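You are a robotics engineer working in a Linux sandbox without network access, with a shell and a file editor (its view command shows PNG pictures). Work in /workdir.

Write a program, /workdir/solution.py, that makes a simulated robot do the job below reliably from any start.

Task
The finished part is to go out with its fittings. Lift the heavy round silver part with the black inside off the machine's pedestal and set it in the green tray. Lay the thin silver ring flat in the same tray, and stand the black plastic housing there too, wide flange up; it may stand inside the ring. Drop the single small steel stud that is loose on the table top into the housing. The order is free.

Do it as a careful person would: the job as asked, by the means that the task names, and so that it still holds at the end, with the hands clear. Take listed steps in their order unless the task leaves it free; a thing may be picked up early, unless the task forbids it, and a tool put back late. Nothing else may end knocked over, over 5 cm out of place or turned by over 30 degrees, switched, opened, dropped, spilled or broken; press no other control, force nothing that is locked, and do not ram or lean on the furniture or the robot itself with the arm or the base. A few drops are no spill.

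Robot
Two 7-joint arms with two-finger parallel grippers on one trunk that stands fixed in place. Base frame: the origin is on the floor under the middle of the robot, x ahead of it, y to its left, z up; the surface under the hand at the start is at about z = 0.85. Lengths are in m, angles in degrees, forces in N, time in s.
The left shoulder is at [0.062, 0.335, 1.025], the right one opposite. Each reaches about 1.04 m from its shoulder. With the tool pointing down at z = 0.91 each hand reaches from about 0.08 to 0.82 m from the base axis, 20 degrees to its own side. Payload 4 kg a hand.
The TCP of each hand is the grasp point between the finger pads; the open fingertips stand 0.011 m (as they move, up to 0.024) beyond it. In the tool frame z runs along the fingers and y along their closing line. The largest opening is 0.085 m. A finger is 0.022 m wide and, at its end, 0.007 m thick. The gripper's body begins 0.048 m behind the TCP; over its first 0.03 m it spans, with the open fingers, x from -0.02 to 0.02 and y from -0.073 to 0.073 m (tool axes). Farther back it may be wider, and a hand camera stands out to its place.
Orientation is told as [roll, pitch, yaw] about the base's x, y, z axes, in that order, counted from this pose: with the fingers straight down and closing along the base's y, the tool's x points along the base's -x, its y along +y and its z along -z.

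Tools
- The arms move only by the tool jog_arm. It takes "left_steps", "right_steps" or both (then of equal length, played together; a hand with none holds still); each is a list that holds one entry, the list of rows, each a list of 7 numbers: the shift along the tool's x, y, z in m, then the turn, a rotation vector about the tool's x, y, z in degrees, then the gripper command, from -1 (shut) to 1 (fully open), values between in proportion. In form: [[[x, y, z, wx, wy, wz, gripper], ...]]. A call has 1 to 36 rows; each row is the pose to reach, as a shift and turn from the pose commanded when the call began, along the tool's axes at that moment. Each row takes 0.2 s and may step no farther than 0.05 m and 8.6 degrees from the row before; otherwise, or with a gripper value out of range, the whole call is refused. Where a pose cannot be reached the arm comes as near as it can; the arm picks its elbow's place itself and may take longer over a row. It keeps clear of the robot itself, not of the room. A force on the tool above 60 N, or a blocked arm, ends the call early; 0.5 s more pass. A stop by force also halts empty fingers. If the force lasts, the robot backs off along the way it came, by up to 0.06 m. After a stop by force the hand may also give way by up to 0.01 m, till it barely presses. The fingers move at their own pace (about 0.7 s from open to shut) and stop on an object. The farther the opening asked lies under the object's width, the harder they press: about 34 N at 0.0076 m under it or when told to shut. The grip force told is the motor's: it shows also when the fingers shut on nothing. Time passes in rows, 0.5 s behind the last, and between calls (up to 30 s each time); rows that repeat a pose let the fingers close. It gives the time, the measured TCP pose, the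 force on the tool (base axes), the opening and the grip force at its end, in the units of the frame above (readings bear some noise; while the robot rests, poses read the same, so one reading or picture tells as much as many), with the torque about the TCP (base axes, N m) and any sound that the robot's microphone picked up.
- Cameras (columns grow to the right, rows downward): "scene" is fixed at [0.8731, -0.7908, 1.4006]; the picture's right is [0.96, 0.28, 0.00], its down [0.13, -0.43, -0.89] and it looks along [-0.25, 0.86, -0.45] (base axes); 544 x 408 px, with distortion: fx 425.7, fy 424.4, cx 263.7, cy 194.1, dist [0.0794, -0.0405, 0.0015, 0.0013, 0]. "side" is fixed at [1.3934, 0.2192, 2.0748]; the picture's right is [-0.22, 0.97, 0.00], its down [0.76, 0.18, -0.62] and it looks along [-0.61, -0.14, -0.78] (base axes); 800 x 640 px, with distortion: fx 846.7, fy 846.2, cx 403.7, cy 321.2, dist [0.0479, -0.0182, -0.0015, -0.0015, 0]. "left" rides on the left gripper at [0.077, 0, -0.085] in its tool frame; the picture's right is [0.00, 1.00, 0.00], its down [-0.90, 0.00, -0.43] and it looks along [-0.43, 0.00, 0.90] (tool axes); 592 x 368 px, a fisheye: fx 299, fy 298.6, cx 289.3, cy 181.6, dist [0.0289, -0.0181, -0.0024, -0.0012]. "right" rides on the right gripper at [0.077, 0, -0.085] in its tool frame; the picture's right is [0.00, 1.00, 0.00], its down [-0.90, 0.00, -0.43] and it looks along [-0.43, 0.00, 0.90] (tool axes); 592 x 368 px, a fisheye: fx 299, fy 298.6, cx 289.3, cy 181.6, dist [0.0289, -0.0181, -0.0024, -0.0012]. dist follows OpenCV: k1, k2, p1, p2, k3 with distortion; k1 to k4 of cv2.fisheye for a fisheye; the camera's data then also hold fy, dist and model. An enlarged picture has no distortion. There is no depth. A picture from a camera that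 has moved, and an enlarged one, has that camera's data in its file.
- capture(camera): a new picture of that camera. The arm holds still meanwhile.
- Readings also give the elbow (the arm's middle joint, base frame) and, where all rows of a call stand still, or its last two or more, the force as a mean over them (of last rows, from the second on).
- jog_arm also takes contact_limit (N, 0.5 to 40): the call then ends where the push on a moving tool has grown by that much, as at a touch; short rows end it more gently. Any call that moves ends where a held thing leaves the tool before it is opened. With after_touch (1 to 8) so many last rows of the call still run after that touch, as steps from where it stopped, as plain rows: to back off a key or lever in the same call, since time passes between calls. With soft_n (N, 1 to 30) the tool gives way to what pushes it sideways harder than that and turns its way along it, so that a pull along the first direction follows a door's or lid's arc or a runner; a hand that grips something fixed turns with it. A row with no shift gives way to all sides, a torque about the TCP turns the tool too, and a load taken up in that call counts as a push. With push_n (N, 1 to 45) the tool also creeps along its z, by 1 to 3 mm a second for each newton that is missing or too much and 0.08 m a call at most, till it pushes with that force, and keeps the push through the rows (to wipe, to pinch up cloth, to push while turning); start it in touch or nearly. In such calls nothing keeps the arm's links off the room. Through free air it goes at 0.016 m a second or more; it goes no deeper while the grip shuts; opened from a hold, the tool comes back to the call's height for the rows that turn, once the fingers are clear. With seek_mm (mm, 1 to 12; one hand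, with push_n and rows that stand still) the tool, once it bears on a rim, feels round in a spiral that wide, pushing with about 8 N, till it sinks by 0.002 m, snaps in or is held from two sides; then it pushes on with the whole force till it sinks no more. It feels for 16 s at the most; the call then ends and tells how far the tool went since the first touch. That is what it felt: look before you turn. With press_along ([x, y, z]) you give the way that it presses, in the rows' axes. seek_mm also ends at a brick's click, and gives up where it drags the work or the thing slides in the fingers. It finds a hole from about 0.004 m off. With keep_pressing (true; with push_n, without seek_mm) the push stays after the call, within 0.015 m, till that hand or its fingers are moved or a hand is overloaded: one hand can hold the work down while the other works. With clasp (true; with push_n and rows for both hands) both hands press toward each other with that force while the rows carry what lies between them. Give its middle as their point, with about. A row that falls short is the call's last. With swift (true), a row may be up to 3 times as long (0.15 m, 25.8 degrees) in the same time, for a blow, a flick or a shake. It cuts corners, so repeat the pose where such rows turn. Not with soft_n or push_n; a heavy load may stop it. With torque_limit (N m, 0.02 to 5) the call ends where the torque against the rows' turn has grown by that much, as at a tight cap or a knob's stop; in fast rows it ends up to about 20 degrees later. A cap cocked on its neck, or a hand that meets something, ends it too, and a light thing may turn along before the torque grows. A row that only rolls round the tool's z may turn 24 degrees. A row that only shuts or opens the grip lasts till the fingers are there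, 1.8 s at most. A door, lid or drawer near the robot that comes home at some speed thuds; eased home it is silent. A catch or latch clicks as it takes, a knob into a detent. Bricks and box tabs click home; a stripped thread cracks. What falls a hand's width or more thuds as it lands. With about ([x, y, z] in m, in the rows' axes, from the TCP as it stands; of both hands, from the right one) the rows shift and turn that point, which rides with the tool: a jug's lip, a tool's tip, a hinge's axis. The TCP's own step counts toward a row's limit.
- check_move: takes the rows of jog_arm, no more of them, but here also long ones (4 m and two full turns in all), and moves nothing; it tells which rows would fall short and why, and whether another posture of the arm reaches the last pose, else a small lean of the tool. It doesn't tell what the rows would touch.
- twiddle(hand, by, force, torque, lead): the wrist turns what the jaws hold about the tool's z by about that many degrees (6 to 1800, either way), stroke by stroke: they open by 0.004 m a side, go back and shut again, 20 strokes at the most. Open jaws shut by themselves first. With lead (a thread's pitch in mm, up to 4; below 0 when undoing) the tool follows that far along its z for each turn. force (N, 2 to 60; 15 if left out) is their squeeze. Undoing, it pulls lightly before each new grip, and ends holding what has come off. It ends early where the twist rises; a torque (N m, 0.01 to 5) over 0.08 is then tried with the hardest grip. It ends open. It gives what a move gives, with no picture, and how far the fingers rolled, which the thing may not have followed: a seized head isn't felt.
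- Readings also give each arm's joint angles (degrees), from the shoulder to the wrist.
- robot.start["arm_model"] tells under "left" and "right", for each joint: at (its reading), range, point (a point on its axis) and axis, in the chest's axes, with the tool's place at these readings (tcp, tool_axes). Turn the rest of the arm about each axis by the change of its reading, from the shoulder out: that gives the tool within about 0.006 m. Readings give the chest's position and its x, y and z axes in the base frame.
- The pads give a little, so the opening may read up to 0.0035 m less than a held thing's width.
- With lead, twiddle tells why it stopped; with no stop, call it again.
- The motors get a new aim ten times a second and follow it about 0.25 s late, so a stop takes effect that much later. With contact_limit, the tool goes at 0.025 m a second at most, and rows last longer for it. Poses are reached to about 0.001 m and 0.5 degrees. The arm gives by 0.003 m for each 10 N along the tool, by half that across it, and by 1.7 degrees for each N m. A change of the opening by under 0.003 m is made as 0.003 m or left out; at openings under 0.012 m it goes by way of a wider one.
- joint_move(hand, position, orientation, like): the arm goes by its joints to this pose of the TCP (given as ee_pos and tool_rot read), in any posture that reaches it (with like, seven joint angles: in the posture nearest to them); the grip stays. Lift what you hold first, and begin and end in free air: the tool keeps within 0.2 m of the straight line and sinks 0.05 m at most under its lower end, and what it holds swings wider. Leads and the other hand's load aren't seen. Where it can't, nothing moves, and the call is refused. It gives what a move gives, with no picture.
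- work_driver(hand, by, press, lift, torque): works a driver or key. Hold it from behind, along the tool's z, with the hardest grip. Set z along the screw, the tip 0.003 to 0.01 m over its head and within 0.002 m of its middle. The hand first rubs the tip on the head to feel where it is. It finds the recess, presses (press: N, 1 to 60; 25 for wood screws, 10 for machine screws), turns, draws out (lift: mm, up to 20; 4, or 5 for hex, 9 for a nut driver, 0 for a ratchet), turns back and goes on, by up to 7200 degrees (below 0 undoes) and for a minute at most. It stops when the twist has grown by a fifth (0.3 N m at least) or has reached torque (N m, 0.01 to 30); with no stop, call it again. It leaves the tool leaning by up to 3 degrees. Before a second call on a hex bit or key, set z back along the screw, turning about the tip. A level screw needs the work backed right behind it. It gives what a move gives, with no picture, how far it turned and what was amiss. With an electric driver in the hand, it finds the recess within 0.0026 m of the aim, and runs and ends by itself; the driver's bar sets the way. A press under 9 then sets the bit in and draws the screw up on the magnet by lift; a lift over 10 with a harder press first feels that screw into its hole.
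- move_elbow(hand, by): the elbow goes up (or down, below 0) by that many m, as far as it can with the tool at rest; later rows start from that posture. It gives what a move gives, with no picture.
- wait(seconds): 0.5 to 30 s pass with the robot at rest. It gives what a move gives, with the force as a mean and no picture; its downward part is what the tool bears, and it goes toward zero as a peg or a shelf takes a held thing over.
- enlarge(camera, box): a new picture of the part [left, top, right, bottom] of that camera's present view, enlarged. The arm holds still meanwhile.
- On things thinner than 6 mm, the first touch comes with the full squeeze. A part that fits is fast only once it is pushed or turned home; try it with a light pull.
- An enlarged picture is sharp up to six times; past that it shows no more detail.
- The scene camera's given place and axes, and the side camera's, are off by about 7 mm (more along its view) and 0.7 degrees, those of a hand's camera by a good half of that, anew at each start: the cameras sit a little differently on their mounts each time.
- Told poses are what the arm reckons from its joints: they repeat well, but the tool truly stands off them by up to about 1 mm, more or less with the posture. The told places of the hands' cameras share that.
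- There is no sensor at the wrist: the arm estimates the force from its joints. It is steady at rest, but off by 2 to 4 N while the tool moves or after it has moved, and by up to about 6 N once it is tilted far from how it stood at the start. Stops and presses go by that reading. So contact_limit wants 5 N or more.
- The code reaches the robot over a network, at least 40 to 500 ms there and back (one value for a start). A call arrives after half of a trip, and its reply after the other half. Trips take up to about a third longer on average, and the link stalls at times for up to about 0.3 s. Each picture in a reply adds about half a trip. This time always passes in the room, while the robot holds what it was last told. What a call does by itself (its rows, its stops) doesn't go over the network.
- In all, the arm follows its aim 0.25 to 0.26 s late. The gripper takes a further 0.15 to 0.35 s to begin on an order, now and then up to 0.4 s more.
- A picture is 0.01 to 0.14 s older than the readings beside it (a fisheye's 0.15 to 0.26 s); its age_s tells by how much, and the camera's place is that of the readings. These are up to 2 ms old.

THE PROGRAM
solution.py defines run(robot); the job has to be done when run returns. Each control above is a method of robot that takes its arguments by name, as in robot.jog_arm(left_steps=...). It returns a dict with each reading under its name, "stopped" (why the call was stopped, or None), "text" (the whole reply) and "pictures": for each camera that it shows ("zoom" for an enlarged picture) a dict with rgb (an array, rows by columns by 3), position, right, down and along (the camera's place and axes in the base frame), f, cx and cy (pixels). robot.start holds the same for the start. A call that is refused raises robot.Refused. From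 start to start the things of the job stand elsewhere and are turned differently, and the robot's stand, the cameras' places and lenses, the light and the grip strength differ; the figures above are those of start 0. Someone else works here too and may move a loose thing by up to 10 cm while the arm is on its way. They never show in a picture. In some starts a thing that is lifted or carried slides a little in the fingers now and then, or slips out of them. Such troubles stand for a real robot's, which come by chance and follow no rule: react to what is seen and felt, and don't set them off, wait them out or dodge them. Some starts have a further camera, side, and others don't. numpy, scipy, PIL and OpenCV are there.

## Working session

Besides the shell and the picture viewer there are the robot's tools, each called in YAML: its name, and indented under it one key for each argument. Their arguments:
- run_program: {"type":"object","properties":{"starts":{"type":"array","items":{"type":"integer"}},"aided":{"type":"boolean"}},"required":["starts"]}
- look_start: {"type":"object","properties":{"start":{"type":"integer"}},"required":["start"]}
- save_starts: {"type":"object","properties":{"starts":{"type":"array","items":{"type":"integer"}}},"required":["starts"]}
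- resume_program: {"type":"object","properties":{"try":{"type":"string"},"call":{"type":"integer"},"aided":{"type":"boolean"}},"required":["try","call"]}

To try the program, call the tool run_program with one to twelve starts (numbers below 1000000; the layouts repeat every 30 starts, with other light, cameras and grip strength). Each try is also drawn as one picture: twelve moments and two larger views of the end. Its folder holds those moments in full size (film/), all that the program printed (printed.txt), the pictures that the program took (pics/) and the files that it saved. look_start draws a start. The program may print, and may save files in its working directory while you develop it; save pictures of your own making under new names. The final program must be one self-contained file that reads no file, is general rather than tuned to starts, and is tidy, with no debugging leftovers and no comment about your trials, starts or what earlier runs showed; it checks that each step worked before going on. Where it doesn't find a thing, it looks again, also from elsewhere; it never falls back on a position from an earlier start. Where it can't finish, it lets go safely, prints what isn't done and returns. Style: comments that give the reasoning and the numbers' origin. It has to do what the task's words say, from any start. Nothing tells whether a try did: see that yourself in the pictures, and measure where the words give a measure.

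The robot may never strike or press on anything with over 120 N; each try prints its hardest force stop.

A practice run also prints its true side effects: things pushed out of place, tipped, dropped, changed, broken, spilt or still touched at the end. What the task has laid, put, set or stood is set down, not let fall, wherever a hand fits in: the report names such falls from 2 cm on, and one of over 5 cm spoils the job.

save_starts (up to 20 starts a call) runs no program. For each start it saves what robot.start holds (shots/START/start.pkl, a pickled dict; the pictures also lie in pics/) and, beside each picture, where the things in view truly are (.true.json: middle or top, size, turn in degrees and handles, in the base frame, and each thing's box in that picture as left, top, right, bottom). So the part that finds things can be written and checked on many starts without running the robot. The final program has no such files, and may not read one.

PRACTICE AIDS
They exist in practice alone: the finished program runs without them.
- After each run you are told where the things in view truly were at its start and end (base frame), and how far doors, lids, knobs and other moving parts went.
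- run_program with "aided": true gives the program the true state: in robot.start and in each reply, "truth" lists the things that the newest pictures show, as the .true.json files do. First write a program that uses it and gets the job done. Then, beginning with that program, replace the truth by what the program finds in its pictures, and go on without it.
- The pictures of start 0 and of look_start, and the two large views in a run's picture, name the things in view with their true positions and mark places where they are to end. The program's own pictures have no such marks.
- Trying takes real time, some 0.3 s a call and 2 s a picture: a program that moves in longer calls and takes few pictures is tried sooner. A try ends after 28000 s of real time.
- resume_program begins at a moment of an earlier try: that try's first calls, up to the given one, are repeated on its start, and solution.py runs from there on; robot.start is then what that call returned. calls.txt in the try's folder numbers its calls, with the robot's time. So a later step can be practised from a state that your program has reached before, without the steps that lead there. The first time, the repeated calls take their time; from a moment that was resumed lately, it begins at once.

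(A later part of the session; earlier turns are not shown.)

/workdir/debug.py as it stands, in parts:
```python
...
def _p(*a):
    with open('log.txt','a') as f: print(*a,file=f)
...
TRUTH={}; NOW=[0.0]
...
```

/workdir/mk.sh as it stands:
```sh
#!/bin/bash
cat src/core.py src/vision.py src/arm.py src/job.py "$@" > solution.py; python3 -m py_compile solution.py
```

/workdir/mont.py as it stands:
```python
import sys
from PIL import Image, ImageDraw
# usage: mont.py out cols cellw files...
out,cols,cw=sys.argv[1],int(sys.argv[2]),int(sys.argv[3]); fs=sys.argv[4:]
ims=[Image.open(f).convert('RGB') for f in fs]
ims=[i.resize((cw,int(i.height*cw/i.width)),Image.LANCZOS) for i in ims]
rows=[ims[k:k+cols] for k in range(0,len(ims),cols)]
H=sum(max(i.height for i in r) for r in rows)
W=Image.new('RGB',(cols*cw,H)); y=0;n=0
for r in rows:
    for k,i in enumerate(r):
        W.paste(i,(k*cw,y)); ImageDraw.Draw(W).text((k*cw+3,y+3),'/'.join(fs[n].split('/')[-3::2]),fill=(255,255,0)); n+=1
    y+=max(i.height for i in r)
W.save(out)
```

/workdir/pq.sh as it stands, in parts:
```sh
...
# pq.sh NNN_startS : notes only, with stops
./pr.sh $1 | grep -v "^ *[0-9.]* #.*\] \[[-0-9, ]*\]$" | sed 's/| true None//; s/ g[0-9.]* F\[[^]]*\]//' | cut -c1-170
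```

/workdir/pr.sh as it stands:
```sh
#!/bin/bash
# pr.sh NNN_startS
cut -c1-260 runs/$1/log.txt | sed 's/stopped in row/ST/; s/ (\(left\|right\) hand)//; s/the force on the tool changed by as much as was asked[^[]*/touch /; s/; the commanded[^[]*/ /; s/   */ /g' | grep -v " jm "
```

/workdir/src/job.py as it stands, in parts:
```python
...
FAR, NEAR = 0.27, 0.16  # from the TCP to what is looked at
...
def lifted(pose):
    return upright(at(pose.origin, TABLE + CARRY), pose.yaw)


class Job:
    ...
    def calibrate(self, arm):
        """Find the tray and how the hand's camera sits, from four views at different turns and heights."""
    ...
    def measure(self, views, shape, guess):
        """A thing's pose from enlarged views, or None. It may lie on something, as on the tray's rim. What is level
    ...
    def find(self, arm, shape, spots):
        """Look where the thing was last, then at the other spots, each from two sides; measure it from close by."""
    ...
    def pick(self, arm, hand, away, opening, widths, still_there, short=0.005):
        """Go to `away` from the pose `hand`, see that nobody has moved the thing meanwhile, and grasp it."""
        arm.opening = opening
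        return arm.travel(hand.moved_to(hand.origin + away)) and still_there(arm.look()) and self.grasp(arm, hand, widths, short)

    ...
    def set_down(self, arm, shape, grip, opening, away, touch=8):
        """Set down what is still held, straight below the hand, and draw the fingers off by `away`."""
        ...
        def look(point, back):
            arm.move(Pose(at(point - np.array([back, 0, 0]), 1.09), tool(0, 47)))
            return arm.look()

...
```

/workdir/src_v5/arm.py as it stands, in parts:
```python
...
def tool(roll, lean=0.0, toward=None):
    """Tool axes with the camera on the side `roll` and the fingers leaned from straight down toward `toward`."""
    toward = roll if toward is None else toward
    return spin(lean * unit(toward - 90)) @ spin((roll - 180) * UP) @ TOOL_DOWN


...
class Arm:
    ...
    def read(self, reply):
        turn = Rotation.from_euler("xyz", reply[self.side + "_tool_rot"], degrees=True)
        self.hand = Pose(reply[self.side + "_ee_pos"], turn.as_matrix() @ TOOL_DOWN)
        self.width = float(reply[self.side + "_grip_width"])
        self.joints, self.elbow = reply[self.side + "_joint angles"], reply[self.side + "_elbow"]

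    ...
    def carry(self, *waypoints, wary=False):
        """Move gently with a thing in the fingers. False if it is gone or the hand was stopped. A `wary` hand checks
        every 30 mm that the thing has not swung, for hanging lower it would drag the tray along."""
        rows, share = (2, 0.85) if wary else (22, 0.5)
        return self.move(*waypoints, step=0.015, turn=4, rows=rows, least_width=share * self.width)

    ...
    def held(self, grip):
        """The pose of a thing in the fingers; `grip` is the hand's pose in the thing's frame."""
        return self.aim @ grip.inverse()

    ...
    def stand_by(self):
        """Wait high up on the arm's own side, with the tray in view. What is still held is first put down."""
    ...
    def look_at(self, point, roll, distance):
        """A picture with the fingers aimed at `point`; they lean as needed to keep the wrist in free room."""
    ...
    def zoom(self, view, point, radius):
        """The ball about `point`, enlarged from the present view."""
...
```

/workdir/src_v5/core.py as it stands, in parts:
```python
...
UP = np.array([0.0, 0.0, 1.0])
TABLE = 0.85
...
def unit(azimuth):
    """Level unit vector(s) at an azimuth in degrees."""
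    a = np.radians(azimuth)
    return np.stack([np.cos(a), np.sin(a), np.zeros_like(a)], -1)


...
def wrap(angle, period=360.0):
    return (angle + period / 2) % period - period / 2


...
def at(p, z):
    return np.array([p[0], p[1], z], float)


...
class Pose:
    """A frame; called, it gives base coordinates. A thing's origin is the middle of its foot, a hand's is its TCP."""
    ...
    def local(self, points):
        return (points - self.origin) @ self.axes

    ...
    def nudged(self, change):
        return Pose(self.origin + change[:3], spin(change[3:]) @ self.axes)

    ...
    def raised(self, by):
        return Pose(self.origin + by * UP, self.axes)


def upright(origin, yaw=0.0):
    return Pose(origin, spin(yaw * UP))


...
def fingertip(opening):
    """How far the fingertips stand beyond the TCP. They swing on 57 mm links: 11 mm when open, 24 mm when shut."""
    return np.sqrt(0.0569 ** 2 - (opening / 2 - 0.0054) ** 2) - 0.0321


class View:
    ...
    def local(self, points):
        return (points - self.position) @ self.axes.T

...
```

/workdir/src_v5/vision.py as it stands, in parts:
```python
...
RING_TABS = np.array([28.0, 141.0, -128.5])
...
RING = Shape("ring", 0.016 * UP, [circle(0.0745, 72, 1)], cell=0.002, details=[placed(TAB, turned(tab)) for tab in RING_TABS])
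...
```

run_program:
  starts: [21,17,14,23]
  aided: true

```text
start 21: the program ran to its end; ended at 172 s after 136 calls; force stops 0; side effects: none; picture: runs/043_start21/film.png
truly, at the start (base frame, m): round part middle [0.93, -0.135, 0.992], turned -90.0 degrees; outfeed tray top [0.43, 0.0, 0.854], turned -90.0 degrees; bezel ring middle [0.644, -0.193, 0.865], turned 6.0 degrees; plastic housing middle [0.316, 0.337, 0.9], turned -85.0 degrees; spare stud middle [0.454, -0.326, 0.86], turned -24.0 degrees; outfeed tray middle [0.43, 0.0, 0.862], turned -90.0 degrees
truly, at the end (base frame, m): round part middle [0.93, -0.135, 0.992], turned -90.0 degrees; outfeed tray top [0.43, 0.0, 0.854], turned -90.0 degrees; bezel ring middle [0.453, -0.315, 0.865], turned 130.0 degrees; plastic housing middle [0.316, 0.337, 0.9], turned -85.0 degrees; spare stud middle [0.454, -0.326, 0.86], turned -24.0 degrees
truly, parts that move: first chain link turns from -4 (shut) to 46 (open) degrees: 1.5 at the start, 1.5 to 1.5 on the way, 1.5 at the end; second chain link turns from -4 (shut) to 46 (open) degrees: -1.7 at the start, -1.7 to -1.7 on the way, -1.7 at the end; third chain link turns from -4 (shut) to 46 (open) degrees: 44.4 at the start, 44.4 to 44.4 on the way, 44.4 at the end; eighth chain link turns from -4 (shut) to 46 (open) degrees: 0 at the start, 0 to 0 on the way, 0 at the end; ninth chain link turns from -4 (shut) to 46 (open) degrees: 0 at the start, 0 to 0 on the way, 0 at the end; seventh chain link turns from -4 (shut) to 46 (open) degrees: -0 at the start, -0 to -0 on the way, -0 at the end; fourth chain link turns from -4 (shut) to 46 (open) degrees: 45.6 at the start, 45.6 to 45.6 on the way, 45.6 at the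 end; tenth chain link turns from -4 (shut) to 46 (open) degrees: 0 at the start, 0 to 0 on the way, 0 at the end

start 17: the program ran to its end; ended at 227 s after 140 calls; force stops 0; side effects: none; picture: runs/043_start17/film.png
truly, at the start (base frame, m): round part middle [0.93, -0.134, 0.992], turned -90.0 degrees; outfeed tray top [0.331, 0.0, 0.854], turned -90.0 degrees; bezel ring middle [0.577, -0.275, 0.865], turned -94.0 degrees; plastic housing middle [0.361, 0.355, 0.9], turned 84.0 degrees; spare stud middle [0.447, -0.246, 0.86], turned 122.0 degrees; outfeed tray middle [0.331, 0.0, 0.862], turned -90.0 degrees
truly, at the end (base frame, m): round part middle [0.93, -0.134, 0.992], turned -90.0 degrees; outfeed tray top [0.331, 0.0, 0.854], turned -90.0 degrees; bezel ring middle [0.448, -0.319, 0.865], turned 0.0 degrees; plastic housing middle [0.361, 0.355, 0.9], turned 84.0 degrees; spare stud middle [0.421, -0.269, 0.856], turned 93.0 degrees
truly, parts that move: first chain link turns from -4 (shut) to 46 (open) degrees: 1.5 at the start, 1.5 to 1.5 on the way, 1.5 at the end; second chain link turns from -4 (shut) to 46 (open) degrees: -1.7 at the start, -1.7 to -1.7 on the way, -1.7 at the end; third chain link turns from -4 (shut) to 46 (open) degrees: 44.4 at the start, 44.4 to 44.4 on the way, 44.4 at the end; eighth chain link turns from -4 (shut) to 46 (open) degrees: 0 at the start, 0 to 0 on the way, 0 at the end; ninth chain link turns from -4 (shut) to 46 (open) degrees: 0 at the start, 0 to 0 on the way, 0 at the end; seventh chain link turns from -4 (shut) to 46 (open) degrees: -0 at the start, -0 to -0 on the way, -0 at the end; fourth chain link turns from -4 (shut) to 46 (open) degrees: 45.6 at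 the start, 45.6 to 45.6 on the way, 45.6 at the end; tenth chain link turns from -4 (shut) to 46 (open) degrees: 0 at the start, 0 to 0 on the way, 0 at the end

start 14: the program ran to its end; ended at 200 s after 131 calls; force stops 0; side effects: none; picture: runs/043_start14/film.png
truly, at the start (base frame, m): round part middle [0.93, -0.085, 0.992], turned -90.0 degrees; outfeed tray top [0.343, 0.05, 0.854], turned -90.0 degrees; bezel ring middle [0.557, -0.223, 0.865], turned 91.0 degrees; plastic housing middle [0.399, 0.364, 0.9], turned -5.0 degrees; spare stud middle [0.274, -0.347, 0.86], turned 30.0 degrees; outfeed tray middle [0.343, 0.05, 0.862], turned -90.0 degrees
truly, at the end (base frame, m): round part middle [0.93, -0.085, 0.992], turned -90.0 degrees; outfeed tray top [0.343, 0.05, 0.854], turned -90.0 degrees; bezel ring middle [0.452, -0.32, 0.865], turned 144.0 degrees; plastic housing middle [0.399, 0.364, 0.9], turned -5.0 degrees; spare stud middle [0.274, -0.347, 0.86], turned 30.0 degrees; outfeed tray middle [0.343, 0.05, 0.862], turned -90.0 degrees
truly, parts that move: first chain link turns from -4 (shut) to 46 (open) degrees: 1.5 at the start, 1.5 to 1.5 on the way, 1.5 at the end; second chain link turns from -4 (shut) to 46 (open) degrees: -1.7 at the start, -1.7 to -1.7 on the way, -1.7 at the end; third chain link turns from -4 (shut) to 46 (open) degrees: 44.4 at the start, 44.4 to 44.4 on the way, 44.4 at the end; ninth chain link turns from -4 (shut) to 46 (open) degrees: 0 at the start, 0 to 0 on the way, 0 at the end; eighth chain link turns from -4 (shut) to 46 (open) degrees: 0 at the start, 0 to 0 on the way, 0 at the end; tenth chain link turns from -4 (shut) to 46 (open) degrees: 0 at the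 start, 0 to 0 on the way, 0 at the end; seventh chain link turns from -4 (shut) to 46 (open) degrees: -0 at the start, -0 to -0 on the way, -0 at the end; fourth chain link turns from -4 (shut) to 46 (open) degrees: 45.6 at the start, 45.6 to 45.6 on the way, 45.6 at the end

start 23: the program ran to its end; ended at 182 s after 133 calls; force stops 0; side effects: bezel doesn't lie flat; picture: runs/043_start23/film.png
truly, at the start (base frame, m): round part middle [0.93, -0.135, 0.992], turned -90.0 degrees; outfeed tray top [0.406, 0.0, 0.854], turned -90.0 degrees; bezel ring middle [0.636, -0.12, 0.865], turned -90.0 degrees; plastic housing middle [0.466, 0.31, 0.9], turned 99.0 degrees; spare stud middle [0.454, -0.231, 0.86], turned -54.0 degrees; outfeed tray middle [0.406, 0.0, 0.862], turned -90.0 degrees
truly, at the end (base frame, m): round part middle [0.93, -0.135, 0.992], turned -90.0 degrees; outfeed tray top [0.406, 0.0, 0.854], turned -90.0 degrees; bezel ring middle [0.452, -0.32, 0.875], turned -34.0 degrees; plastic housing middle [0.466, 0.31, 0.9], turned 99.0 degrees; spare stud middle [0.455, -0.231, 0.86], turned -54.0 degrees
truly, parts that move: first chain link turns from -4 (shut) to 46 (open) degrees: 1.5 at the start, 1.5 to 1.5 on the way, 1.5 at the end; second chain link turns from -4 (shut) to 46 (open) degrees: -1.7 at the start, -1.7 to -1.7 on the way, -1.7 at the end; third chain link turns from -4 (shut) to 46 (open) degrees: 44.4 at the start, 44.4 to 44.4 on the way, 44.4 at the end; eighth chain link turns from -4 (shut) to 46 (open) degrees: 0 at the start, 0 to 0 on the way, 0 at the end; ninth chain link turns from -4 (shut) to 46 (open) degrees: 0 at the start, 0 to 0 on the way, 0 at the end; seventh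 chain link turns from -4 (shut) to 46 (open) degrees: -0 at the start, -0 to -0 on the way, -0 at the end; tenth chain link turns from -4 (shut) to 46 (open) degrees: 0 at the start, 0 to 0 on the way, 0 at the end; fourth chain link turns from -4 (shut) to 46 (open) degrees: 45.6 at the start, 45.6 to 45.6 on the way, 45.6 at the end
```

```bash
cd /workdir && for s in 21 17 14 23; do echo == $s; grep "TELL\|left the tool\|calibrated" runs/043_start$s/log.txt | cut -c1-170; done; ./pr.sh 042_start96 | tail -9 | sed 's/| true None//' | cut -c1-170 | head -5; ls runs/043_start21/pics | grep png | tr '\n' ' '
```

```text
== 21
  21.4 calibrated green tray: [0.4302 0.0003 0.85  ] t0.0 y90.1 [ 0.0023 -0.0017 -0.0035 -0.1496 -0.2636  0.1056] 0.9079 | true [0.430,0.000,0.862] t0 y-90.0
  53.5 calibrated green tray: [ 0.4288 -0.0015  0.85  ] t0.0 y89.9 [ 0.0013  0.0027  0.0022  0.0591  0.0788 -0.3912] 1.0 | true [0.430,0.000,0.862] t0 y-90.0
TELL lifted hand [ 0.5685 -0.2133  0.9227] [-11.3  -0.1 -73.8] w 0.0094 belief [ 0.6404 -0.1933  0.912 ] 0.0 true [0.640,-0.195,0.888] t16 y5.0
TELL beside hand [ 0.4246 -0.3895  0.9234] [-11.    0.  -20.2] w 0.0083 belief [ 0.45  -0.32   0.912] 0.0 true [0.452,-0.322,0.887] t16 y58.0
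TELL raised 12 hand [ 0.4243 -0.3897  0.9229] [  1.1   0.1 -20. ] w 0.0097 belief [ 0.4502 -0.3194  0.9277] 12.0 true [0.453,-0.318,0.887] t15 y59.0
  94.9   #69 r [ 0.4251 -0.3896  0.9234] [13.0, 0.1, -19.8] w0.0 g14.9 F[0.5, -1.9, 1.2] stopped in row 3 (right hand): the held thing left the tool; the commanded pose i
TELL raised 24 hand [ 0.4251 -0.3896  0.9232] [ 13.    0.1 -19.8] w 0.0 belief [ 0.4496 -0.3215  0.9437] 24.0 true [0.452,-0.317,0.865] t0 y59.0
TELL back hand [ 0.4251 -0.3896  0.9233] [ 13.    0.1 -19.8] w 0.0 belief [ 0.4496 -0.3215  0.9437] 24.0 true [0.452,-0.317,0.865] t0 y59.0
TELL lifted hand [ 0.3757 -0.3148  0.9229] [-11.1  -0.  -92. ] w 0.0112 belief [ 0.4507 -0.3175  0.912 ] 0.0 true [0.450,-0.318,0.888] t16 y59.0
TELL beside hand [ 0.4245 -0.3896  0.923 ] [-10.9  -0.1 -20. ] w 0.0108 belief [ 0.45  -0.32   0.912] 0.0 true [0.451,-0.321,0.888] t16 y131.0
TELL raised 12 hand [ 0.4242 -0.3898  0.9226] [  0.8   0.2 -20. ] w 0.0119 belief [ 0.4502 -0.3194  0.9277] 12.0 true [0.452,-0.318,0.887] t15 y131.0
 152.2   #121 r [ 0.425  -0.3896  0.9229] [13.0, 0.0, -19.8] w0.0 g15.8 F[0.8, -0.5, 0.7] stopped in row 3 (right hand): the held thing left the tool; the commanded pose 
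TELL raised 24 hand [ 0.4249 -0.3895  0.9228] [ 13.1   0.1 -19.8] w 0.0 belief [ 0.4495 -0.3215  0.9432] 24.0 true [0.453,-0.315,0.865] t0 y130.0
TELL back hand [ 0.4249 -0.3895  0.9228] [ 13.1   0.  -19.8] w 0.0 belief [ 0.4495 -0.3215  0.9432] 24.0 true [0.453,-0.315,0.865] t0 y130.0
== 17
  24.1 calibrated green tray: [0.3302 0.0011 0.85  ] t0.0 y90.2 [ 0.0031  0.0029 -0.0003 -0.5634 -0.1913  0.5375] 0.8831 | true [0.331,0.000,0.862] t0 y-90.0
  57.5 calibrated green tray: [0.3304 0.0005 0.85  ] t0.0 y89.9 [ 0.0038  0.0004 -0.0025 -0.3019 -0.1562 -0.0636] 1.0 | true [0.331,0.000,0.862] t0 y-90.0
TELL lifted hand [ 0.5038 -0.2957  0.9228] [-11.   -0.1 -74. ] w 0.0071 belief [ 0.5758 -0.2751  0.912 ] 0.0 true [0.577,-0.275,0.906] t3 y-94.0
TELL beside hand [ 0.4244 -0.39    0.9231] [-11.2   0.  -20.3] w 0.0092 belief [ 0.45  -0.32   0.912] 0.0 true [0.450,-0.321,0.888] t16 y-39.0
TELL raised 12 hand [ 0.4241 -0.3899  0.9224] [  1.    0.  -19.9] w 0.0103 belief [ 0.4502 -0.3194  0.9277] 12.0 true [0.451,-0.317,0.887] t15 y-39.0
TELL raised 24 hand [ 0.4246 -0.3903  0.923 ] [ 13.2  -0.1 -20.1] w 0.0087 belief [ 0.4493 -0.3219  0.9432] 24.0 true [0.453,-0.314,0.885] t14 y-40.0
TELL back hand [ 0.4246 -0.39    0.923 ] [-10.8   0.  -20. ] w 0.0064 belief [ 0.45  -0.32   0.912] 0.0 true [0.450,-0.323,0.884] t13 y-39.0
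 134.0   #84 r [ 0.4243 -0.3901  0.8932] [-10.8, 0.0, -20.0] w0.0 g17.0 F[0.8, 0.4, 0.6] stopped in row 8 (right hand): the held thing left the tool; the commanded pose i
TELL lifted hand [ 0.3873 -0.3667  0.9229] [-11.2  -0.1 -55.9] w 0.0076 belief [ 0.4492 -0.3249  0.912 ] 0.0 true [0.449,-0.322,0.910] t1 y-38.0
TELL beside hand [ 0.4242 -0.3906  0.9227] [-10.9   0.  -20.2] w 0.0076 belief [ 0.45  -0.32   0.912] 0.0 true [0.448,-0.318,0.909] t1 y-2.0
TELL raised 12 hand [ 0.4245 -0.3904  0.9228] [  0.9   0.2 -19.9] w 0.0076 belief [ 0.4502 -0.3194  0.9277] 12.0 true [0.449,-0.317,0.924] t10 y-2.0
TELL raised 24 hand [ 0.4243 -0.3907  0.9228] [ 13.    0.  -19.9] w 0.0076 belief [ 0.4493 -0.3219  0.9432] 24.0 true [0.448,-0.319,0.940] t22 y-3.0
TELL back hand [ 0.4241 -0.3905  0.9226] [-10.9   0.1 -20.1] w 0.008 belief [ 0.45  -0.32   0.912] 0.0 true [0.448,-0.318,0.907] t3 y-2.0
== 14
  23.6 calibrated green tray: [0.3424 0.0497 0.85  ] t0.0 y90.2 [ 0.0002  0.0031  0.0007  0.0496 -0.4692  0.1045] 0.9881 | true [0.343,0.050,0.862] t0 y-90.0
  56.8 calibrated green tray: [0.3426 0.0505 0.85  ] t0.0 y90.0 [ 0.0017 -0.0017  0.0037 -0.3233 -0.367  -0.4056] 1.0 | true [0.343,0.050,0.862] t0 y-90.0
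  91.2   #51 r [ 0.4847 -0.2428  0.9237] [-10.9, -0.1, -74.2] w0.0 g20.1 F[1.2, -0.6, -1.4] stopped in row 4 (right hand): the held thing left the tool; the commanded pos
TELL lifted hand [ 0.4847 -0.2429  0.9235] [-10.9  -0.1 -74.2] w 0.0 belief [ 0.5563 -0.2226  0.9129] 0.1 true [0.551,-0.225,0.865] t0 y91.0
TELL beside hand [ 0.4847 -0.2428  0.9235] [-10.9  -0.1 -74.2] w 0.0 belief [ 0.5563 -0.2226  0.9129] 0.1 true [0.551,-0.225,0.865] t0 y91.0
TELL raised 12 hand [ 0.4847 -0.2429  0.9236] [-10.9  -0.1 -74.2] w 0.0 belief [ 0.5563 -0.2226  0.9129] 0.1 true [0.551,-0.225,0.865] t0 y91.0
TELL raised 24 hand [ 0.4847 -0.2429  0.9236] [-10.9  -0.1 -74.2] w 0.0 belief [ 0.5563 -0.2226  0.9129] 0.1 true [0.551,-0.225,0.865] t0 y91.0
TELL back hand [ 0.4847 -0.2429  0.9235] [-10.9  -0.1 -74.2] w 0.0 belief [ 0.5563 -0.2226  0.9129] 0.1 true [0.551,-0.225,0.865] t0 y91.0
TELL lifted hand [ 0.478  -0.2454  0.9231] [-11.1  -0.2 -74. ] w 0.008 belief [ 0.5501 -0.2246  0.912 ] 0.0 true [0.552,-0.226,0.911] t0 y91.0
TELL beside hand [ 0.4242 -0.3899  0.9228] [-11.1   0.  -20.2] w 0.008 belief [ 0.45  -0.32   0.912] 0.0 true [0.452,-0.319,0.910] t1 y144.0
TELL raised 12 hand [ 0.4247 -0.3905  0.9224] [  1.2   0.  -19.9] w 0.008 belief [ 0.4502 -0.3194  0.9277] 12.0 true [0.452,-0.319,0.926] t12 y145.0
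TELL raised 24 hand [ 0.4246 -0.3901  0.9226] [ 13.1   0.  -19.9] w 0.008 belief [ 0.4493 -0.3219  0.9432] 24.0 true [0.451,-0.321,0.941] t23 y146.0
TELL back hand [ 0.4244 -0.3906  0.9233] [-10.9   0.2 -20.1] w 0.008 belief [ 0.45  -0.32   0.912] 0.0 true [0.452,-0.320,0.910] t1 y144.0
== 23
  20.7 calibrated green tray: [0.4062 0.     0.85  ] t0.0 y90.1 [ 0.0006  0.0036 -0.0123  0.5226 -0.3017  0.0549] 1.0 | true [0.406,0.000,0.862] t0 y-90.0
  54.4 calibrated green tray: [ 0.4057 -0.0017  0.85  ] t0.0 y89.9 [-0.0026 -0.0049 -0.0029 -0.0014 -0.2471  0.3356] 1.0 | true [0.406,0.000,0.862] t0 y-90.0
TELL lifted hand [ 0.5626 -0.1423  0.9227] [-11.    0.1 -73.8] w 0.0072 belief [ 0.6342 -0.1216  0.912 ] 0.0 true [0.636,-0.123,0.912] t1 y-92.0
  88.6   #57 r [ 0.5261 -0.2089  0.9227] [-10.0, 0.3, -59.4] w0.0 g34.3 F[3.1, 2.3, 1.3] stopped in row 6 (right hand): the held thing left the tool; the commanded pose i
TELL beside hand [ 0.5261 -0.2089  0.9226] [-10.1   0.2 -59.5] w 0.0 belief [ 0.5902 -0.1709  0.9131] 1.0 true [0.609,-0.149,0.865] t0 y-85.0
TELL raised 12 hand [ 0.5261 -0.2089  0.9226] [-10.1   0.2 -59.5] w 0.0 belief [ 0.5902 -0.1709  0.9131] 1.0 true [0.609,-0.149,0.865] t0 y-85.0
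TELL raised 24 hand [ 0.5261 -0.2089  0.9226] [-10.1   0.2 -59.5] w 0.0 belief [ 0.5902 -0.1709  0.9131] 1.0 true [0.609,-0.149,0.865] t0 y-85.0
TELL back hand [ 0.5261 -0.2089  0.9226] [-10.1   0.2 -59.5] w 0.0 belief [ 0.5902 -0.1709  0.9131] 1.0 true [0.609,-0.149,0.865] t0 y-85.0
TELL lifted hand [ 0.5357 -0.171   0.9226] [-11.3  -0.1 -74.2] w 0.0083 belief [ 0.608  -0.1503  0.912 ] 0.0 true [0.609,-0.151,0.911] t0 y-87.0
TELL beside hand [ 0.4239 -0.39    0.9234] [-10.9  -0.1 -20.2] w 0.0079 belief [ 0.45  -0.32   0.912] 0.0 true [0.451,-0.320,0.910] t1 y-34.0
TELL raised 12 hand [ 0.4243 -0.3904  0.923 ] [  1.1   0.1 -19.8] w 0.0079 belief [ 0.4502 -0.3194  0.9277] 12.0 true [0.451,-0.319,0.925] t12 y-34.0
TELL raised 24 hand [ 0.4244 -0.39    0.9232] [ 12.9  -0.2 -19.9] w 0.0079 belief [ 0.4493 -0.3219  0.9432] 24.0 true [0.451,-0.320,0.941] t24 y-33.0
TELL back hand [ 0.4243 -0.3903  0.9231] [-11.2  -0.1 -20. ] w 0.0079 belief [ 0.45  -0.32   0.912] 0.0 true [0.451,-0.320,0.909] t0 y-34.0
 396.2 in hand round part: [ 0.4093 -0.0377 0.8919] t1.6 y123.2 0.9857 [ 0.0004 0.0012 -0.0033] 
 398.9 #231 r [ 0.4066 -0.0415 0.9382] [-0.7, 33.5, -86.8] w0.062 g41.2 F[-0.8, 0.0, -13.2] [53, 26, 47, 114, -62, 64, 122]
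 400.2 #232 r [ 0.4072 -0.0417 0.9384] [-0.7, 33.5, -86.9] w0.062 g41.5 F[1.5, -1.0, -13.5] [52, 26, 47, 114, -62, 64, 122]
 402.2 #233 r [ 0.409 -0.0422 0.9272] [-0.3, 33.4, -86.5] w0.0145 g41.4 F[0.9, 0.8, 0.7] ST 5: the held thing left the tool [51, 28, 46, 115, -64, 63, 125]
 416.3 sighting round part: [ 0.4096 -0.0329 0.8599] t0.7 y63.6 0.875 
000_left.png 000_right.png 000_scene.png 000_side.png 006_left.png 010_left.png 015_left.png 018_left.png 027_right.png 031_right.png 036_right.png 041_right.png 045_right.png 049_right.png 050_zoom.png 054_right.png 055_zoom.png 060_right.png 066_right.png 069_left.png 070_zoom.png 074_right.png 076_left.png 077_zoom.png 080_right.png 083_left.png 084_zoom.png 087_right.png 089_left.png 090_zoom.png 093_right.png 095_left.png 096_zoom.png 103_right.png 110_right.png 111_zoom.png 115_right.png 116_zoom.png 121_right.png 127_right.png 129_left.png 130_zoom.png 134_right.png 136_left.png 137_zoom.png 140_right.png 142_left.png 143_zoom.png 147_right.png 149_left.png 150_zoom.png 152_right.png 154_left.png 155_zoom.png 
```

```bash
cd /workdir && for r in runs/042_* runs/036_*; do echo -n "$(basename $r): "; grep -m2 " r \[.* w0.0\(0[4-9]\|1\)" $r/log.txt | sed 's/.* w\([0-9.]*\) g\([0-9.]*\) F\[[^,]*, [^,]*, \([^]]*\)\].*/w\1 g\2 Fz\3/' | tr '\n' ' '; echo; done | paste - - ; cat > x12.py <<'E'

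def _run(robot):
    job=Job(robot); arm=job.right
    job.calibrate(job.right); job.left.stand_by()
    def tell(tag):
        v=arm.look(); t=TRUTH['bezel ring']
        _p('TELL',tag,'w',arm.width,'belief',round(arm.held(grip).tilt,1),'true',t['tilt'],round(t['centre'][2],3))
    ring=job.find(arm,RING,[[0.58,-0.18]])
    for rep in range(2):
      for lean,low,tab in ((11,0.003,0),(11,0.0005,0),(3,0.0005,0),(20,0.0005,0),(30,0.0005,0),(11,0.0005,1),(0,0.0005,1),(-10,0.0005,1)):
        t=TRUTH['bezel ring']; ring=upright(at(t['centre'],TABLE),t['yaw'])
        ring=job.measure([arm.zoom(arm.look_at(ring(RING.middle), r, NEAR), ring(RING.middle), 0.11) for r in arm.rolls],RING,ring) or ring
        off=lambda way:np.abs(wrap(way-ring.yaw-RING_TABS)).min()
        side=min(range(120,270,1),key=lambda way:abs(way-195)+1000*(off(way)>1 if tab else off(way)<20))-ring.yaw
        axes=tool(side-90,lean,toward=side)
        s=np.sin(np.radians(lean))
        grip=Pose((0.079+0.002*tab+0.008*(s-0.19))*unit(side)+(low+max(abs(s)-0.19,0)*0.018)*UP-fingertip(0.025)*axes[:,2],axes)
        if not job.pick(arm,ring@grip,0.036*UP,0.025,(0.002,0.016),lambda v:True,short=0.004): _p('TELL nopick',lean,low,tab); continue
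        _p('TELL ---',lean,low,tab,'z err',round(arm.hand.origin[2]-(ring@grip).origin[2],4),'w',arm.width)
        up=lifted(ring); ok=arm.carry(up@grip); tell('lifted')
        if ok:
            up=upright([0.58+0.03*(-1)**rep*(ring.origin[0]>0.58)*-1,-0.25,up.origin[2]],ring.yaw); ok=arm.carry((up@grip).nudged([0,-0.05,0,0,0,0]),up@grip); tell('moved')
        job.set_down(arm,RING,grip,0.025,0.036*UP); arm.look()
    arm.stand_by()
E
./mk.sh debug.py x12.py
```

```text
042_start100: w0.0083 g23.8 Fz2.8 w0.0083 g23.3 Fz-3.8 	042_start101: w0.0081 g21.0 Fz0.5 w0.0085 g21.0 Fz-5.5 
042_start21: w0.0065 g19.7 Fz0.5 w0.0065 g20.3 Fz0.1 	042_start23: w0.0072 g42.5 Fz2.1 w0.0065 g42.6 Fz0.0 
042_start91: w0.0077 g38.2 Fz0.5 w0.0077 g37.7 Fz-5.6 	042_start92: w0.0084 g30.1 Fz2.1 w0.0084 g29.9 Fz-4.1 
042_start93: w0.0079 g40.0 Fz2.2 w0.0079 g39.6 Fz-5.1 	042_start95: w0.0067 g22.6 Fz2.0 w0.0073 g22.8 Fz-3.5 
042_start96: w0.0073 g42.0 Fz-0.1 w0.0073 g42.0 Fz-5.1 	042_start97: w0.0065 g27.2 Fz2.2 w0.0065 g27.1 Fz-3.2 
042_start98: w0.0075 g41.5 Fz2.3 w0.0075 g42.4 Fz-2.9 	042_start99: w0.008 g34.1 Fz-0.4 w0.008 g35.0 Fz-4.3 
036_start14: w0.008 g24.6 Fz1.4 w0.008 g24.6 Fz-6.1 	036_start15: w0.0085 g23.1 Fz1.8 w0.0085 g22.9 Fz2.0 
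036_start16: w0.0065 g30.5 Fz0.6 w0.0065 g30.6 Fz-2.2 	036_start18: w0.0136 g25.3 Fz0.8 w0.0136 g26.3 Fz0.4 
036_start20: w0.0064 g44.0 Fz1.1 w0.0064 g43.9 Fz-4.9 	036_start21: w0.0065 g19.6 Fz0.1 w0.0094 g20.3 Fz-3.5 
036_start22: w0.0065 g31.0 Fz0.5 w0.0065 g31.3 Fz-5.2 	036_start23: w0.0072 g42.8 Fz1.0 w0.0072 g42.7 Fz-1.8 
036_start24: w0.0084 g31.9 Fz-1.9 w0.0084 g31.7 Fz-6.6 	036_start26: w0.0076 g29.7 Fz0.9 w0.0076 g29.5 Fz-3.8 
036_start27: w0.0072 g29.7 Fz1.9 w0.0072 g29.6 Fz-3.5 	036_start29: w0.008 g28.2 Fz1.4 w0.008 g27.5 Fz-5.6 
```

run_program:
  starts: [21]
  aided: true

```text
start 21: the program ran to its end; ended at 641 s after 443 calls; force stops 0; side effects: none; picture: runs/044_start21/film.png
truly, at the start (base frame, m): round part middle [0.93, -0.135, 0.992], turned -90.0 degrees; outfeed tray top [0.43, 0.0, 0.854], turned -90.0 degrees; bezel ring middle [0.644, -0.193, 0.865], turned 6.0 degrees; plastic housing middle [0.316, 0.337, 0.9], turned -85.0 degrees; spare stud middle [0.454, -0.326, 0.86], turned -24.0 degrees; outfeed tray middle [0.43, 0.0, 0.862], turned -90.0 degrees
truly, at the end (base frame, m): round part middle [0.93, -0.135, 0.992], turned -90.0 degrees; outfeed tray top [0.429, 0.009, 0.854], turned -89.0 degrees; bezel ring middle [0.581, -0.252, 0.865], turned 4.0 degrees; plastic housing middle [0.316, 0.337, 0.9], turned -85.0 degrees; spare stud middle [0.454, -0.326, 0.86], turned -24.0 degrees
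truly, parts that move: third chain link turns from -4 (shut) to 46 (open) degrees: 44.4 at the start, 44.4 to 44.4 on the way, 44.4 at the end; fourth chain link turns from -4 (shut) to 46 (open) degrees: 45.6 at the start, 45.6 to 45.6 on the way, 45.6 at the end; second chain link turns from -4 (shut) to 46 (open) degrees: -1.7 at the start, -1.7 to -1.7 on the way, -1.7 at the end; fifth chain link turns from -4 (shut) to 46 (open) degrees: 45.6 at the start, 45.6 to 45.6 on the way, 45.6 at the end; first chain link turns from -4 (shut) to 46 (open) degrees: 1.5 at the start, 1.5 to 1.5 on the way, 1.5 at the end; sixth chain link turns from -4 (shut) to 46 (open) degrees: 44.5 at the start, 44.5 to 44.5 on the way, 44.5 at the end; seventh chain link turns from -4 (shut) to 46 (open) degrees: -0 at the start, -0 to -0 on the way, -0 at the end; eighth chain link turns from -4 (shut) to 46 (open) degrees: 0 at the start, 0 to 0 on the way, 0 at the end
```

```bash
cd /workdir && grep "TELL" runs/044_start21/log.txt | sed 's/TELL//' | tr '\n' ' ' | sed 's/---/\n/g'
```

```text
 
 11 0.003 0 z err -0.0006 w 0.0065  lifted w 0.0094 belief 0.0 true 16 0.888  moved w 0.0094 belief 0.0 true 16 0.888  
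 11 0.0005 0 z err 0.0005 w 0.0065  lifted w 0.0068 belief 0.0 true 2 0.908  moved w 0.0068 belief 0.0 true 2 0.907  
 3 0.0005 0 z err -0.0001 w 0.0083  lifted w 0.0083 belief 0.0 true 0 0.911  moved w 0.0101 belief 0.0 true 15 0.886  
 20 0.0005 0 z err 0.0001 w 0.0072  lifted w 0.0076 belief 0.0 true 16 0.888  moved w 0.0076 belief 0.0 true 16 0.888  
 30 0.0005 0 z err -0.0006 w 0.0083  lifted w 0.0065 belief 0.0 true 16 0.888  moved w 0.0065 belief 0.0 true 16 0.888  
 11 0.0005 1 z err 0.002 w 0.0115  lifted w 0.0094 belief 0.0 true 14 0.889  moved w 0.0097 belief 0.0 true 15 0.889  
 0 0.0005 1 z err -0.0004 w 0.0094  lifted w 0.0094 belief 0.0 true 2 0.908  moved w 0.0094 belief 0.0 true 2 0.909  
 -10 0.0005 1 z err -0.0008 w 0.0115  lifted w 0.0101 belief 0.0 true 13 0.889  moved w 0.0101 belief 0.0 true 13 0.888  
 11 0.003 0 z err -0.0003 w 0.0065  lifted w 0.0094 belief 0.0 true 16 0.888  moved w 0.0094 belief 0.0 true 16 0.888  
 11 0.0005 0 z err 0.0008 w 0.0065  lifted w 0.0 belief 0.3 true 0 0.865  
 3 0.0005 0 z err -0.0001 w 0.0083  lifted w 0.0083 belief 0.0 true 0 0.911  moved w 0.0104 belief 0.0 true 15 0.887  
 20 0.0005 0 z err 0.0018 w 0.0068  lifted w 0.0072 belief 0.0 true 15 0.887  moved w 0.0072 belief 0.0 true 16 0.887  
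 30 0.0005 0 z err -0.0001 w 0.0083  lifted w 0.0061 belief 0.0 true 17 0.889  moved w 0.0065 belief 0.0 true 17 0.888  
 11 0.0005 1 z err 0.0013 w 0.0112  lifted w 0.0094 belief 0.0 true 12 0.894  moved w 0.0097 belief 0.0 true 16 0.888  
 0 0.0005 1 z err 0.0001 w 0.0094  lifted w 0.0097 belief 0.0 true 3 0.907  moved w 0.0097 belief 0.0 true 3 0.907  
 -10 0.0005 1 z err 0.0017 w 0.0108  lifted w 0.0122 belief 0.0 true 10 0.895  moved w 0.0122 belief 0.0 true 10 0.895 
```

```bash
cd /workdir && cat > x12.py <<'E'

def _run(robot):
    job=Job(robot); arm=job.right
    job.calibrate(job.right); job.left.stand_by()
    def tell():
        v=arm.look(); t=TRUTH['bezel ring']; _p('TELL',f"{t['tilt']:.0f}/{arm.width*1000:.1f}"); return t['tilt']<9 and arm.width>0.003
    ring=job.find(arm,RING,[[0.58,-0.18]])
    for rep in range(2):
      for lean,low,tab in ((11,0.003,0),(11,0,0),(7,0,0),(0,0,1),(4,0,1),(-4,0,1),(0,0.002,1)):
        t=TRUTH['bezel ring']; ring=upright(at(t['centre'],TABLE),t['yaw'])
        ring=job.measure([arm.zoom(arm.look_at(ring(RING.middle), r, NEAR), ring(RING.middle), 0.11) for r in arm.rolls],RING,ring) or ring
        off=lambda way:np.abs(wrap(way-ring.yaw-RING_TABS)).min()
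        side=min(range(120,270,1),key=lambda way:abs(way-195)+1000*(off(way)>1 if tab else off(way)<20))-ring.yaw
        axes=tool(side-90,lean,toward=side)
        s=np.sin(np.radians(lean))
        grip=Pose((0.079+0.001*tab+0.008*(s-0.19))*unit(side)+low*UP-fingertip(0.025)*axes[:,2],axes)
        if not job.pick(arm,ring@grip,0.036*UP,0.025,(0.002,0.016),lambda v:True,short=0.005): _p('TELL nopick',lean,low,tab); continue
        _p('TELL ---',lean,low,tab,'z err',round(arm.hand.origin[2]-(ring@grip).origin[2],4),'w',arm.width,':')
        up=upright([0.56,-0.28,0.88],ring.yaw)@grip; ok=arm.carry(arm.aim.raised(0.03),up) and tell()
        for d in (0.03,0.048,0.07,0.1,0.14):
            if not ok: break
            row=[*arm.aim.local(arm.aim.origin+d*UP).tolist(),0,0,0,-1]
            arm.read(robot.jog_arm(right_steps=[[row,row]],swift=True)); arm.aim=arm.aim.raised(d)
            ok=arm.carry(up) and tell()
        job.set_down(arm,RING,grip,0.025,0.036*UP); arm.look()
    arm.stand_by()
E
./mk.sh debug.py x12.py
```

```text
(no output)
```

run_program:
  starts: [101,95]
  aided: true

```text
start 101: the program ran to its end; ended at 638 s after 532 calls; force stops 0; side effects: none; picture: runs/045_start101/film.png
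truly, at the start (base frame, m): round part middle [0.93, -0.135, 0.992], turned -90.0 degrees; outfeed tray top [0.344, 0.0, 0.854], turned -90.0 degrees; bezel ring middle [0.599, -0.228, 0.865], turned -88.0 degrees; plastic housing middle [0.476, 0.289, 0.9], turned 171.0 degrees; spare stud middle [0.421, -0.49, 0.86], turned 159.0 degrees; outfeed tray middle [0.344, 0.0, 0.862], turned -90.0 degrees
truly, at the end (base frame, m): round part middle [0.93, -0.135, 0.992], turned -90.0 degrees; outfeed tray top [0.344, 0.0, 0.854], turned -90.0 degrees; bezel ring middle [0.561, -0.279, 0.865], turned -84.0 degrees; plastic housing middle [0.476, 0.289, 0.9], turned 171.0 degrees; spare stud middle [0.421, -0.49, 0.86], turned 159.0 degrees
truly, parts that move: third chain link turns from -4 (shut) to 46 (open) degrees: 44.4 at the start, 44.4 to 44.4 on the way, 44.4 at the end; fourth chain link turns from -4 (shut) to 46 (open) degrees: 45.6 at the start, 45.6 to 45.6 on the way, 45.6 at the end; second chain link turns from -4 (shut) to 46 (open) degrees: -1.7 at the start, -1.7 to -1.7 on the way, -1.7 at the end; fifth chain link turns from -4 (shut) to 46 (open) degrees: 45.6 at the start, 45.6 to 45.6 on the way, 45.6 at the end; first chain link turns from -4 (shut) to 46 (open) degrees: 1.5 at the start, 1.5 to 1.5 on the way, 1.5 at the end; sixth chain link turns from -4 (shut) to 46 (open) degrees: 44.5 at the start, 44.5 to 44.5 on the way, 44.5 at the end; seventh chain link turns from -4 (shut) to 46 (open) degrees: -0 at the start, -0 to -0 on the way, -0 at the end; ninth chain link turns from -4 (shut) to 46 (open) degrees: 0 at the start, 0 to 0 on the way, 0 at the end

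start 95: the program ran to its end; ended at 653 s after 524 calls; force stops 0; side effects: none; picture: runs/045_start95/film.png
truly, at the start (base frame, m): round part middle [0.93, -0.135, 0.992], turned -90.0 degrees; outfeed tray top [0.399, 0.0, 0.854], turned -90.0 degrees; bezel ring middle [0.628, -0.25, 0.865], turned 175.0 degrees; plastic housing middle [0.368, 0.355, 0.9], turned -86.0 degrees; spare stud middle [0.276, -0.227, 0.86], turned -45.0 degrees; outfeed tray middle [0.399, 0.0, 0.862], turned -90.0 degrees
truly, at the end (base frame, m): round part middle [0.93, -0.135, 0.992], turned -90.0 degrees; outfeed tray top [0.399, 0.0, 0.854], turned -90.0 degrees; bezel ring middle [0.561, -0.281, 0.865], turned 156.0 degrees; plastic housing middle [0.368, 0.355, 0.9], turned -86.0 degrees; spare stud middle [0.276, -0.227, 0.86], turned -45.0 degrees
truly, parts that move: third chain link turns from -4 (shut) to 46 (open) degrees: 44.4 at the start, 44.4 to 44.4 on the way, 44.4 at the end; fourth chain link turns from -4 (shut) to 46 (open) degrees: 45.6 at the start, 45.6 to 45.6 on the way, 45.6 at the end; second chain link turns from -4 (shut) to 46 (open) degrees: -1.7 at the start, -1.7 to -1.7 on the way, -1.7 at the end; fifth chain link turns from -4 (shut) to 46 (open) degrees: 45.6 at the start, 45.6 to 45.6 on the way, 45.6 at the end; first chain link turns from -4 (shut) to 46 (open) degrees: 1.5 at the start, 1.5 to 1.5 on the way, 1.5 at the end; sixth chain link turns from -4 (shut) to 46 (open) degrees: 44.5 at the start, 44.5 to 44.5 on the way, 44.5 at the end; seventh chain link turns from -4 (shut) to 46 (open) degrees: -0 at the start, -0 to -0 on the way, -0 at the end; eighth chain link turns from -4 (shut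) to 46 (open) degrees: 0 at the start, 0 to 0 on the way, 0 at the end
```

```bash
cd /workdir && for s in 101 95; do grep "TELL" runs/045_start$s/log.txt | sed 's/TELL//' | tr '\n' ' ' | sed 's/---/\n/g'; echo; done
```

```text
 
 11 0.003 0 z err -0.0 w 0.0085 :  1/8.5  4/8.8  10/9.6  
 11 0 0 z err 0.0021 w 0.0081 :  0/8.1  1/8.5  3/8.8  9/10.0  
 7 0 0 z err 0.0015 w 0.0088 :  1/8.8  1/8.8  1/8.8  10/10.8  
 0 0 1 z err 0.0001 w 0.0096 :  1/9.6  1/9.6  1/9.6  0/9.6  1/9.6  4/10.4  
 4 0 1 z err 0.0009 w 0.01 :  4/9.2  4/9.6  5/9.6  7/10.0  10/10.0  
 -4 0 1 z err 0.0005 w 0.01 :  0/10.0  0/10.0  0/10.4  3/10.4  9/11.2  
 0 0.002 1 z err -0.0003 w 0.0092 :  2/9.6  4/9.6  10/10.8  
 11 0.003 0 z err -0.0 w 0.0085 :  1/8.5  10/10.0  
 11 0 0 z err 0.0032 w 0.0085 :  1/8.5  9/10.0  
 7 0 0 z err 0.0012 w 0.0092 :  1/9.2  1/9.2  0/9.2  4/10.0  9/11.2  
 0 0 1 z err 0.0001 w 0.0096 :  1/9.6  1/9.6  1/9.6  0/9.6  4/10.4  9/11.2  
 4 0 1 z err 0.0008 w 0.01 :  4/9.2  4/9.2  4/9.6  6/9.6  10/10.4  
 -4 0 1 z err 0.0006 w 0.01 :  2/10.0  2/10.0  1/10.0  0/10.4  7/11.6  9/10.0  
 0 0.002 1 z err -0.0003 w 0.0092 :  2/9.2  4/10.0  10/10.8 
 
 11 0.003 0 z err 0.0001 w 0.0064 :  2/6.7  6/7.6  10/8.1  
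 11 0 0 z err 0.0026 w 0.0067 :  1/7.3  2/7.3  6/8.1  9/8.1  
 7 0 0 z err 0.0008 w 0.0073 :  0/7.3  0/7.3  8/7.3  
 0 0 1 z err 0.0011 w 0.0092 :  0/9.2  1/9.2  1/9.2  2/9.2  10/10.9  
 4 0 1 z err 0.0013 w 0.0095 :  4/9.2  4/9.2  5/9.2  5/9.2  9/9.5  
 -4 0 1 z err 0.0005 w 0.0095 :  0/9.5  9/10.9  
 0 0.002 1 z err 0.0001 w 0.0092 :  2/9.5  3/9.5  6/10.1  10/10.4  
 11 0.003 0 z err -0.0002 w 0.0067 :  0/6.7  2/7.3  8/8.4  9/8.1  
 11 0 0 z err 0.0027 w 0.0067 :  1/6.7  2/7.3  9/8.4  
 7 0 0 z err 0.0017 w 0.0073 :  1/7.3  1/7.3  0/7.3  7/6.7  
 0 0 1 z err 0.0005 w 0.0092 :  0/9.2  0/9.2  0/9.2  6/10.1  9/10.1  
 4 0 1 z err 0.0005 w 0.0095 :  4/9.2  4/9.2  4/9.2  4/9.2  9/9.5  
 -4 0 1 z err 0.0004 w 0.0095 :  2/9.5  2/9.2  3/9.2  3/9.2  1/9.5  4/10.4  
 0 0.002 1 z err -0.0003 w 0.0092 :  2/9.2  3/9.2  7/10.1  10/9.5 
```

```bash
cd /workdir; A=runs/043_start21/pics; B=runs/043_start14/pics; ls $B | grep png | tail -20 | tr '\n' ' '; python3 mont.py m.png 3 520 $A/066_right.png $A/074_right.png $A/077_zoom.png $(ls $B/*_right.png | tail -5 | head -2) $(ls $B/*_zoom.png | tail -4 | head -1)
```

```text
104_right.png 105_zoom.png 108_right.png 109_zoom.png 114_right.png 120_right.png 122_left.png 123_zoom.png 127_right.png 129_left.png 130_zoom.png 133_right.png 136_left.png 137_zoom.png 140_right.png 142_left.png 143_zoom.png 147_right.png 149_left.png 150_zoom.png 
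```

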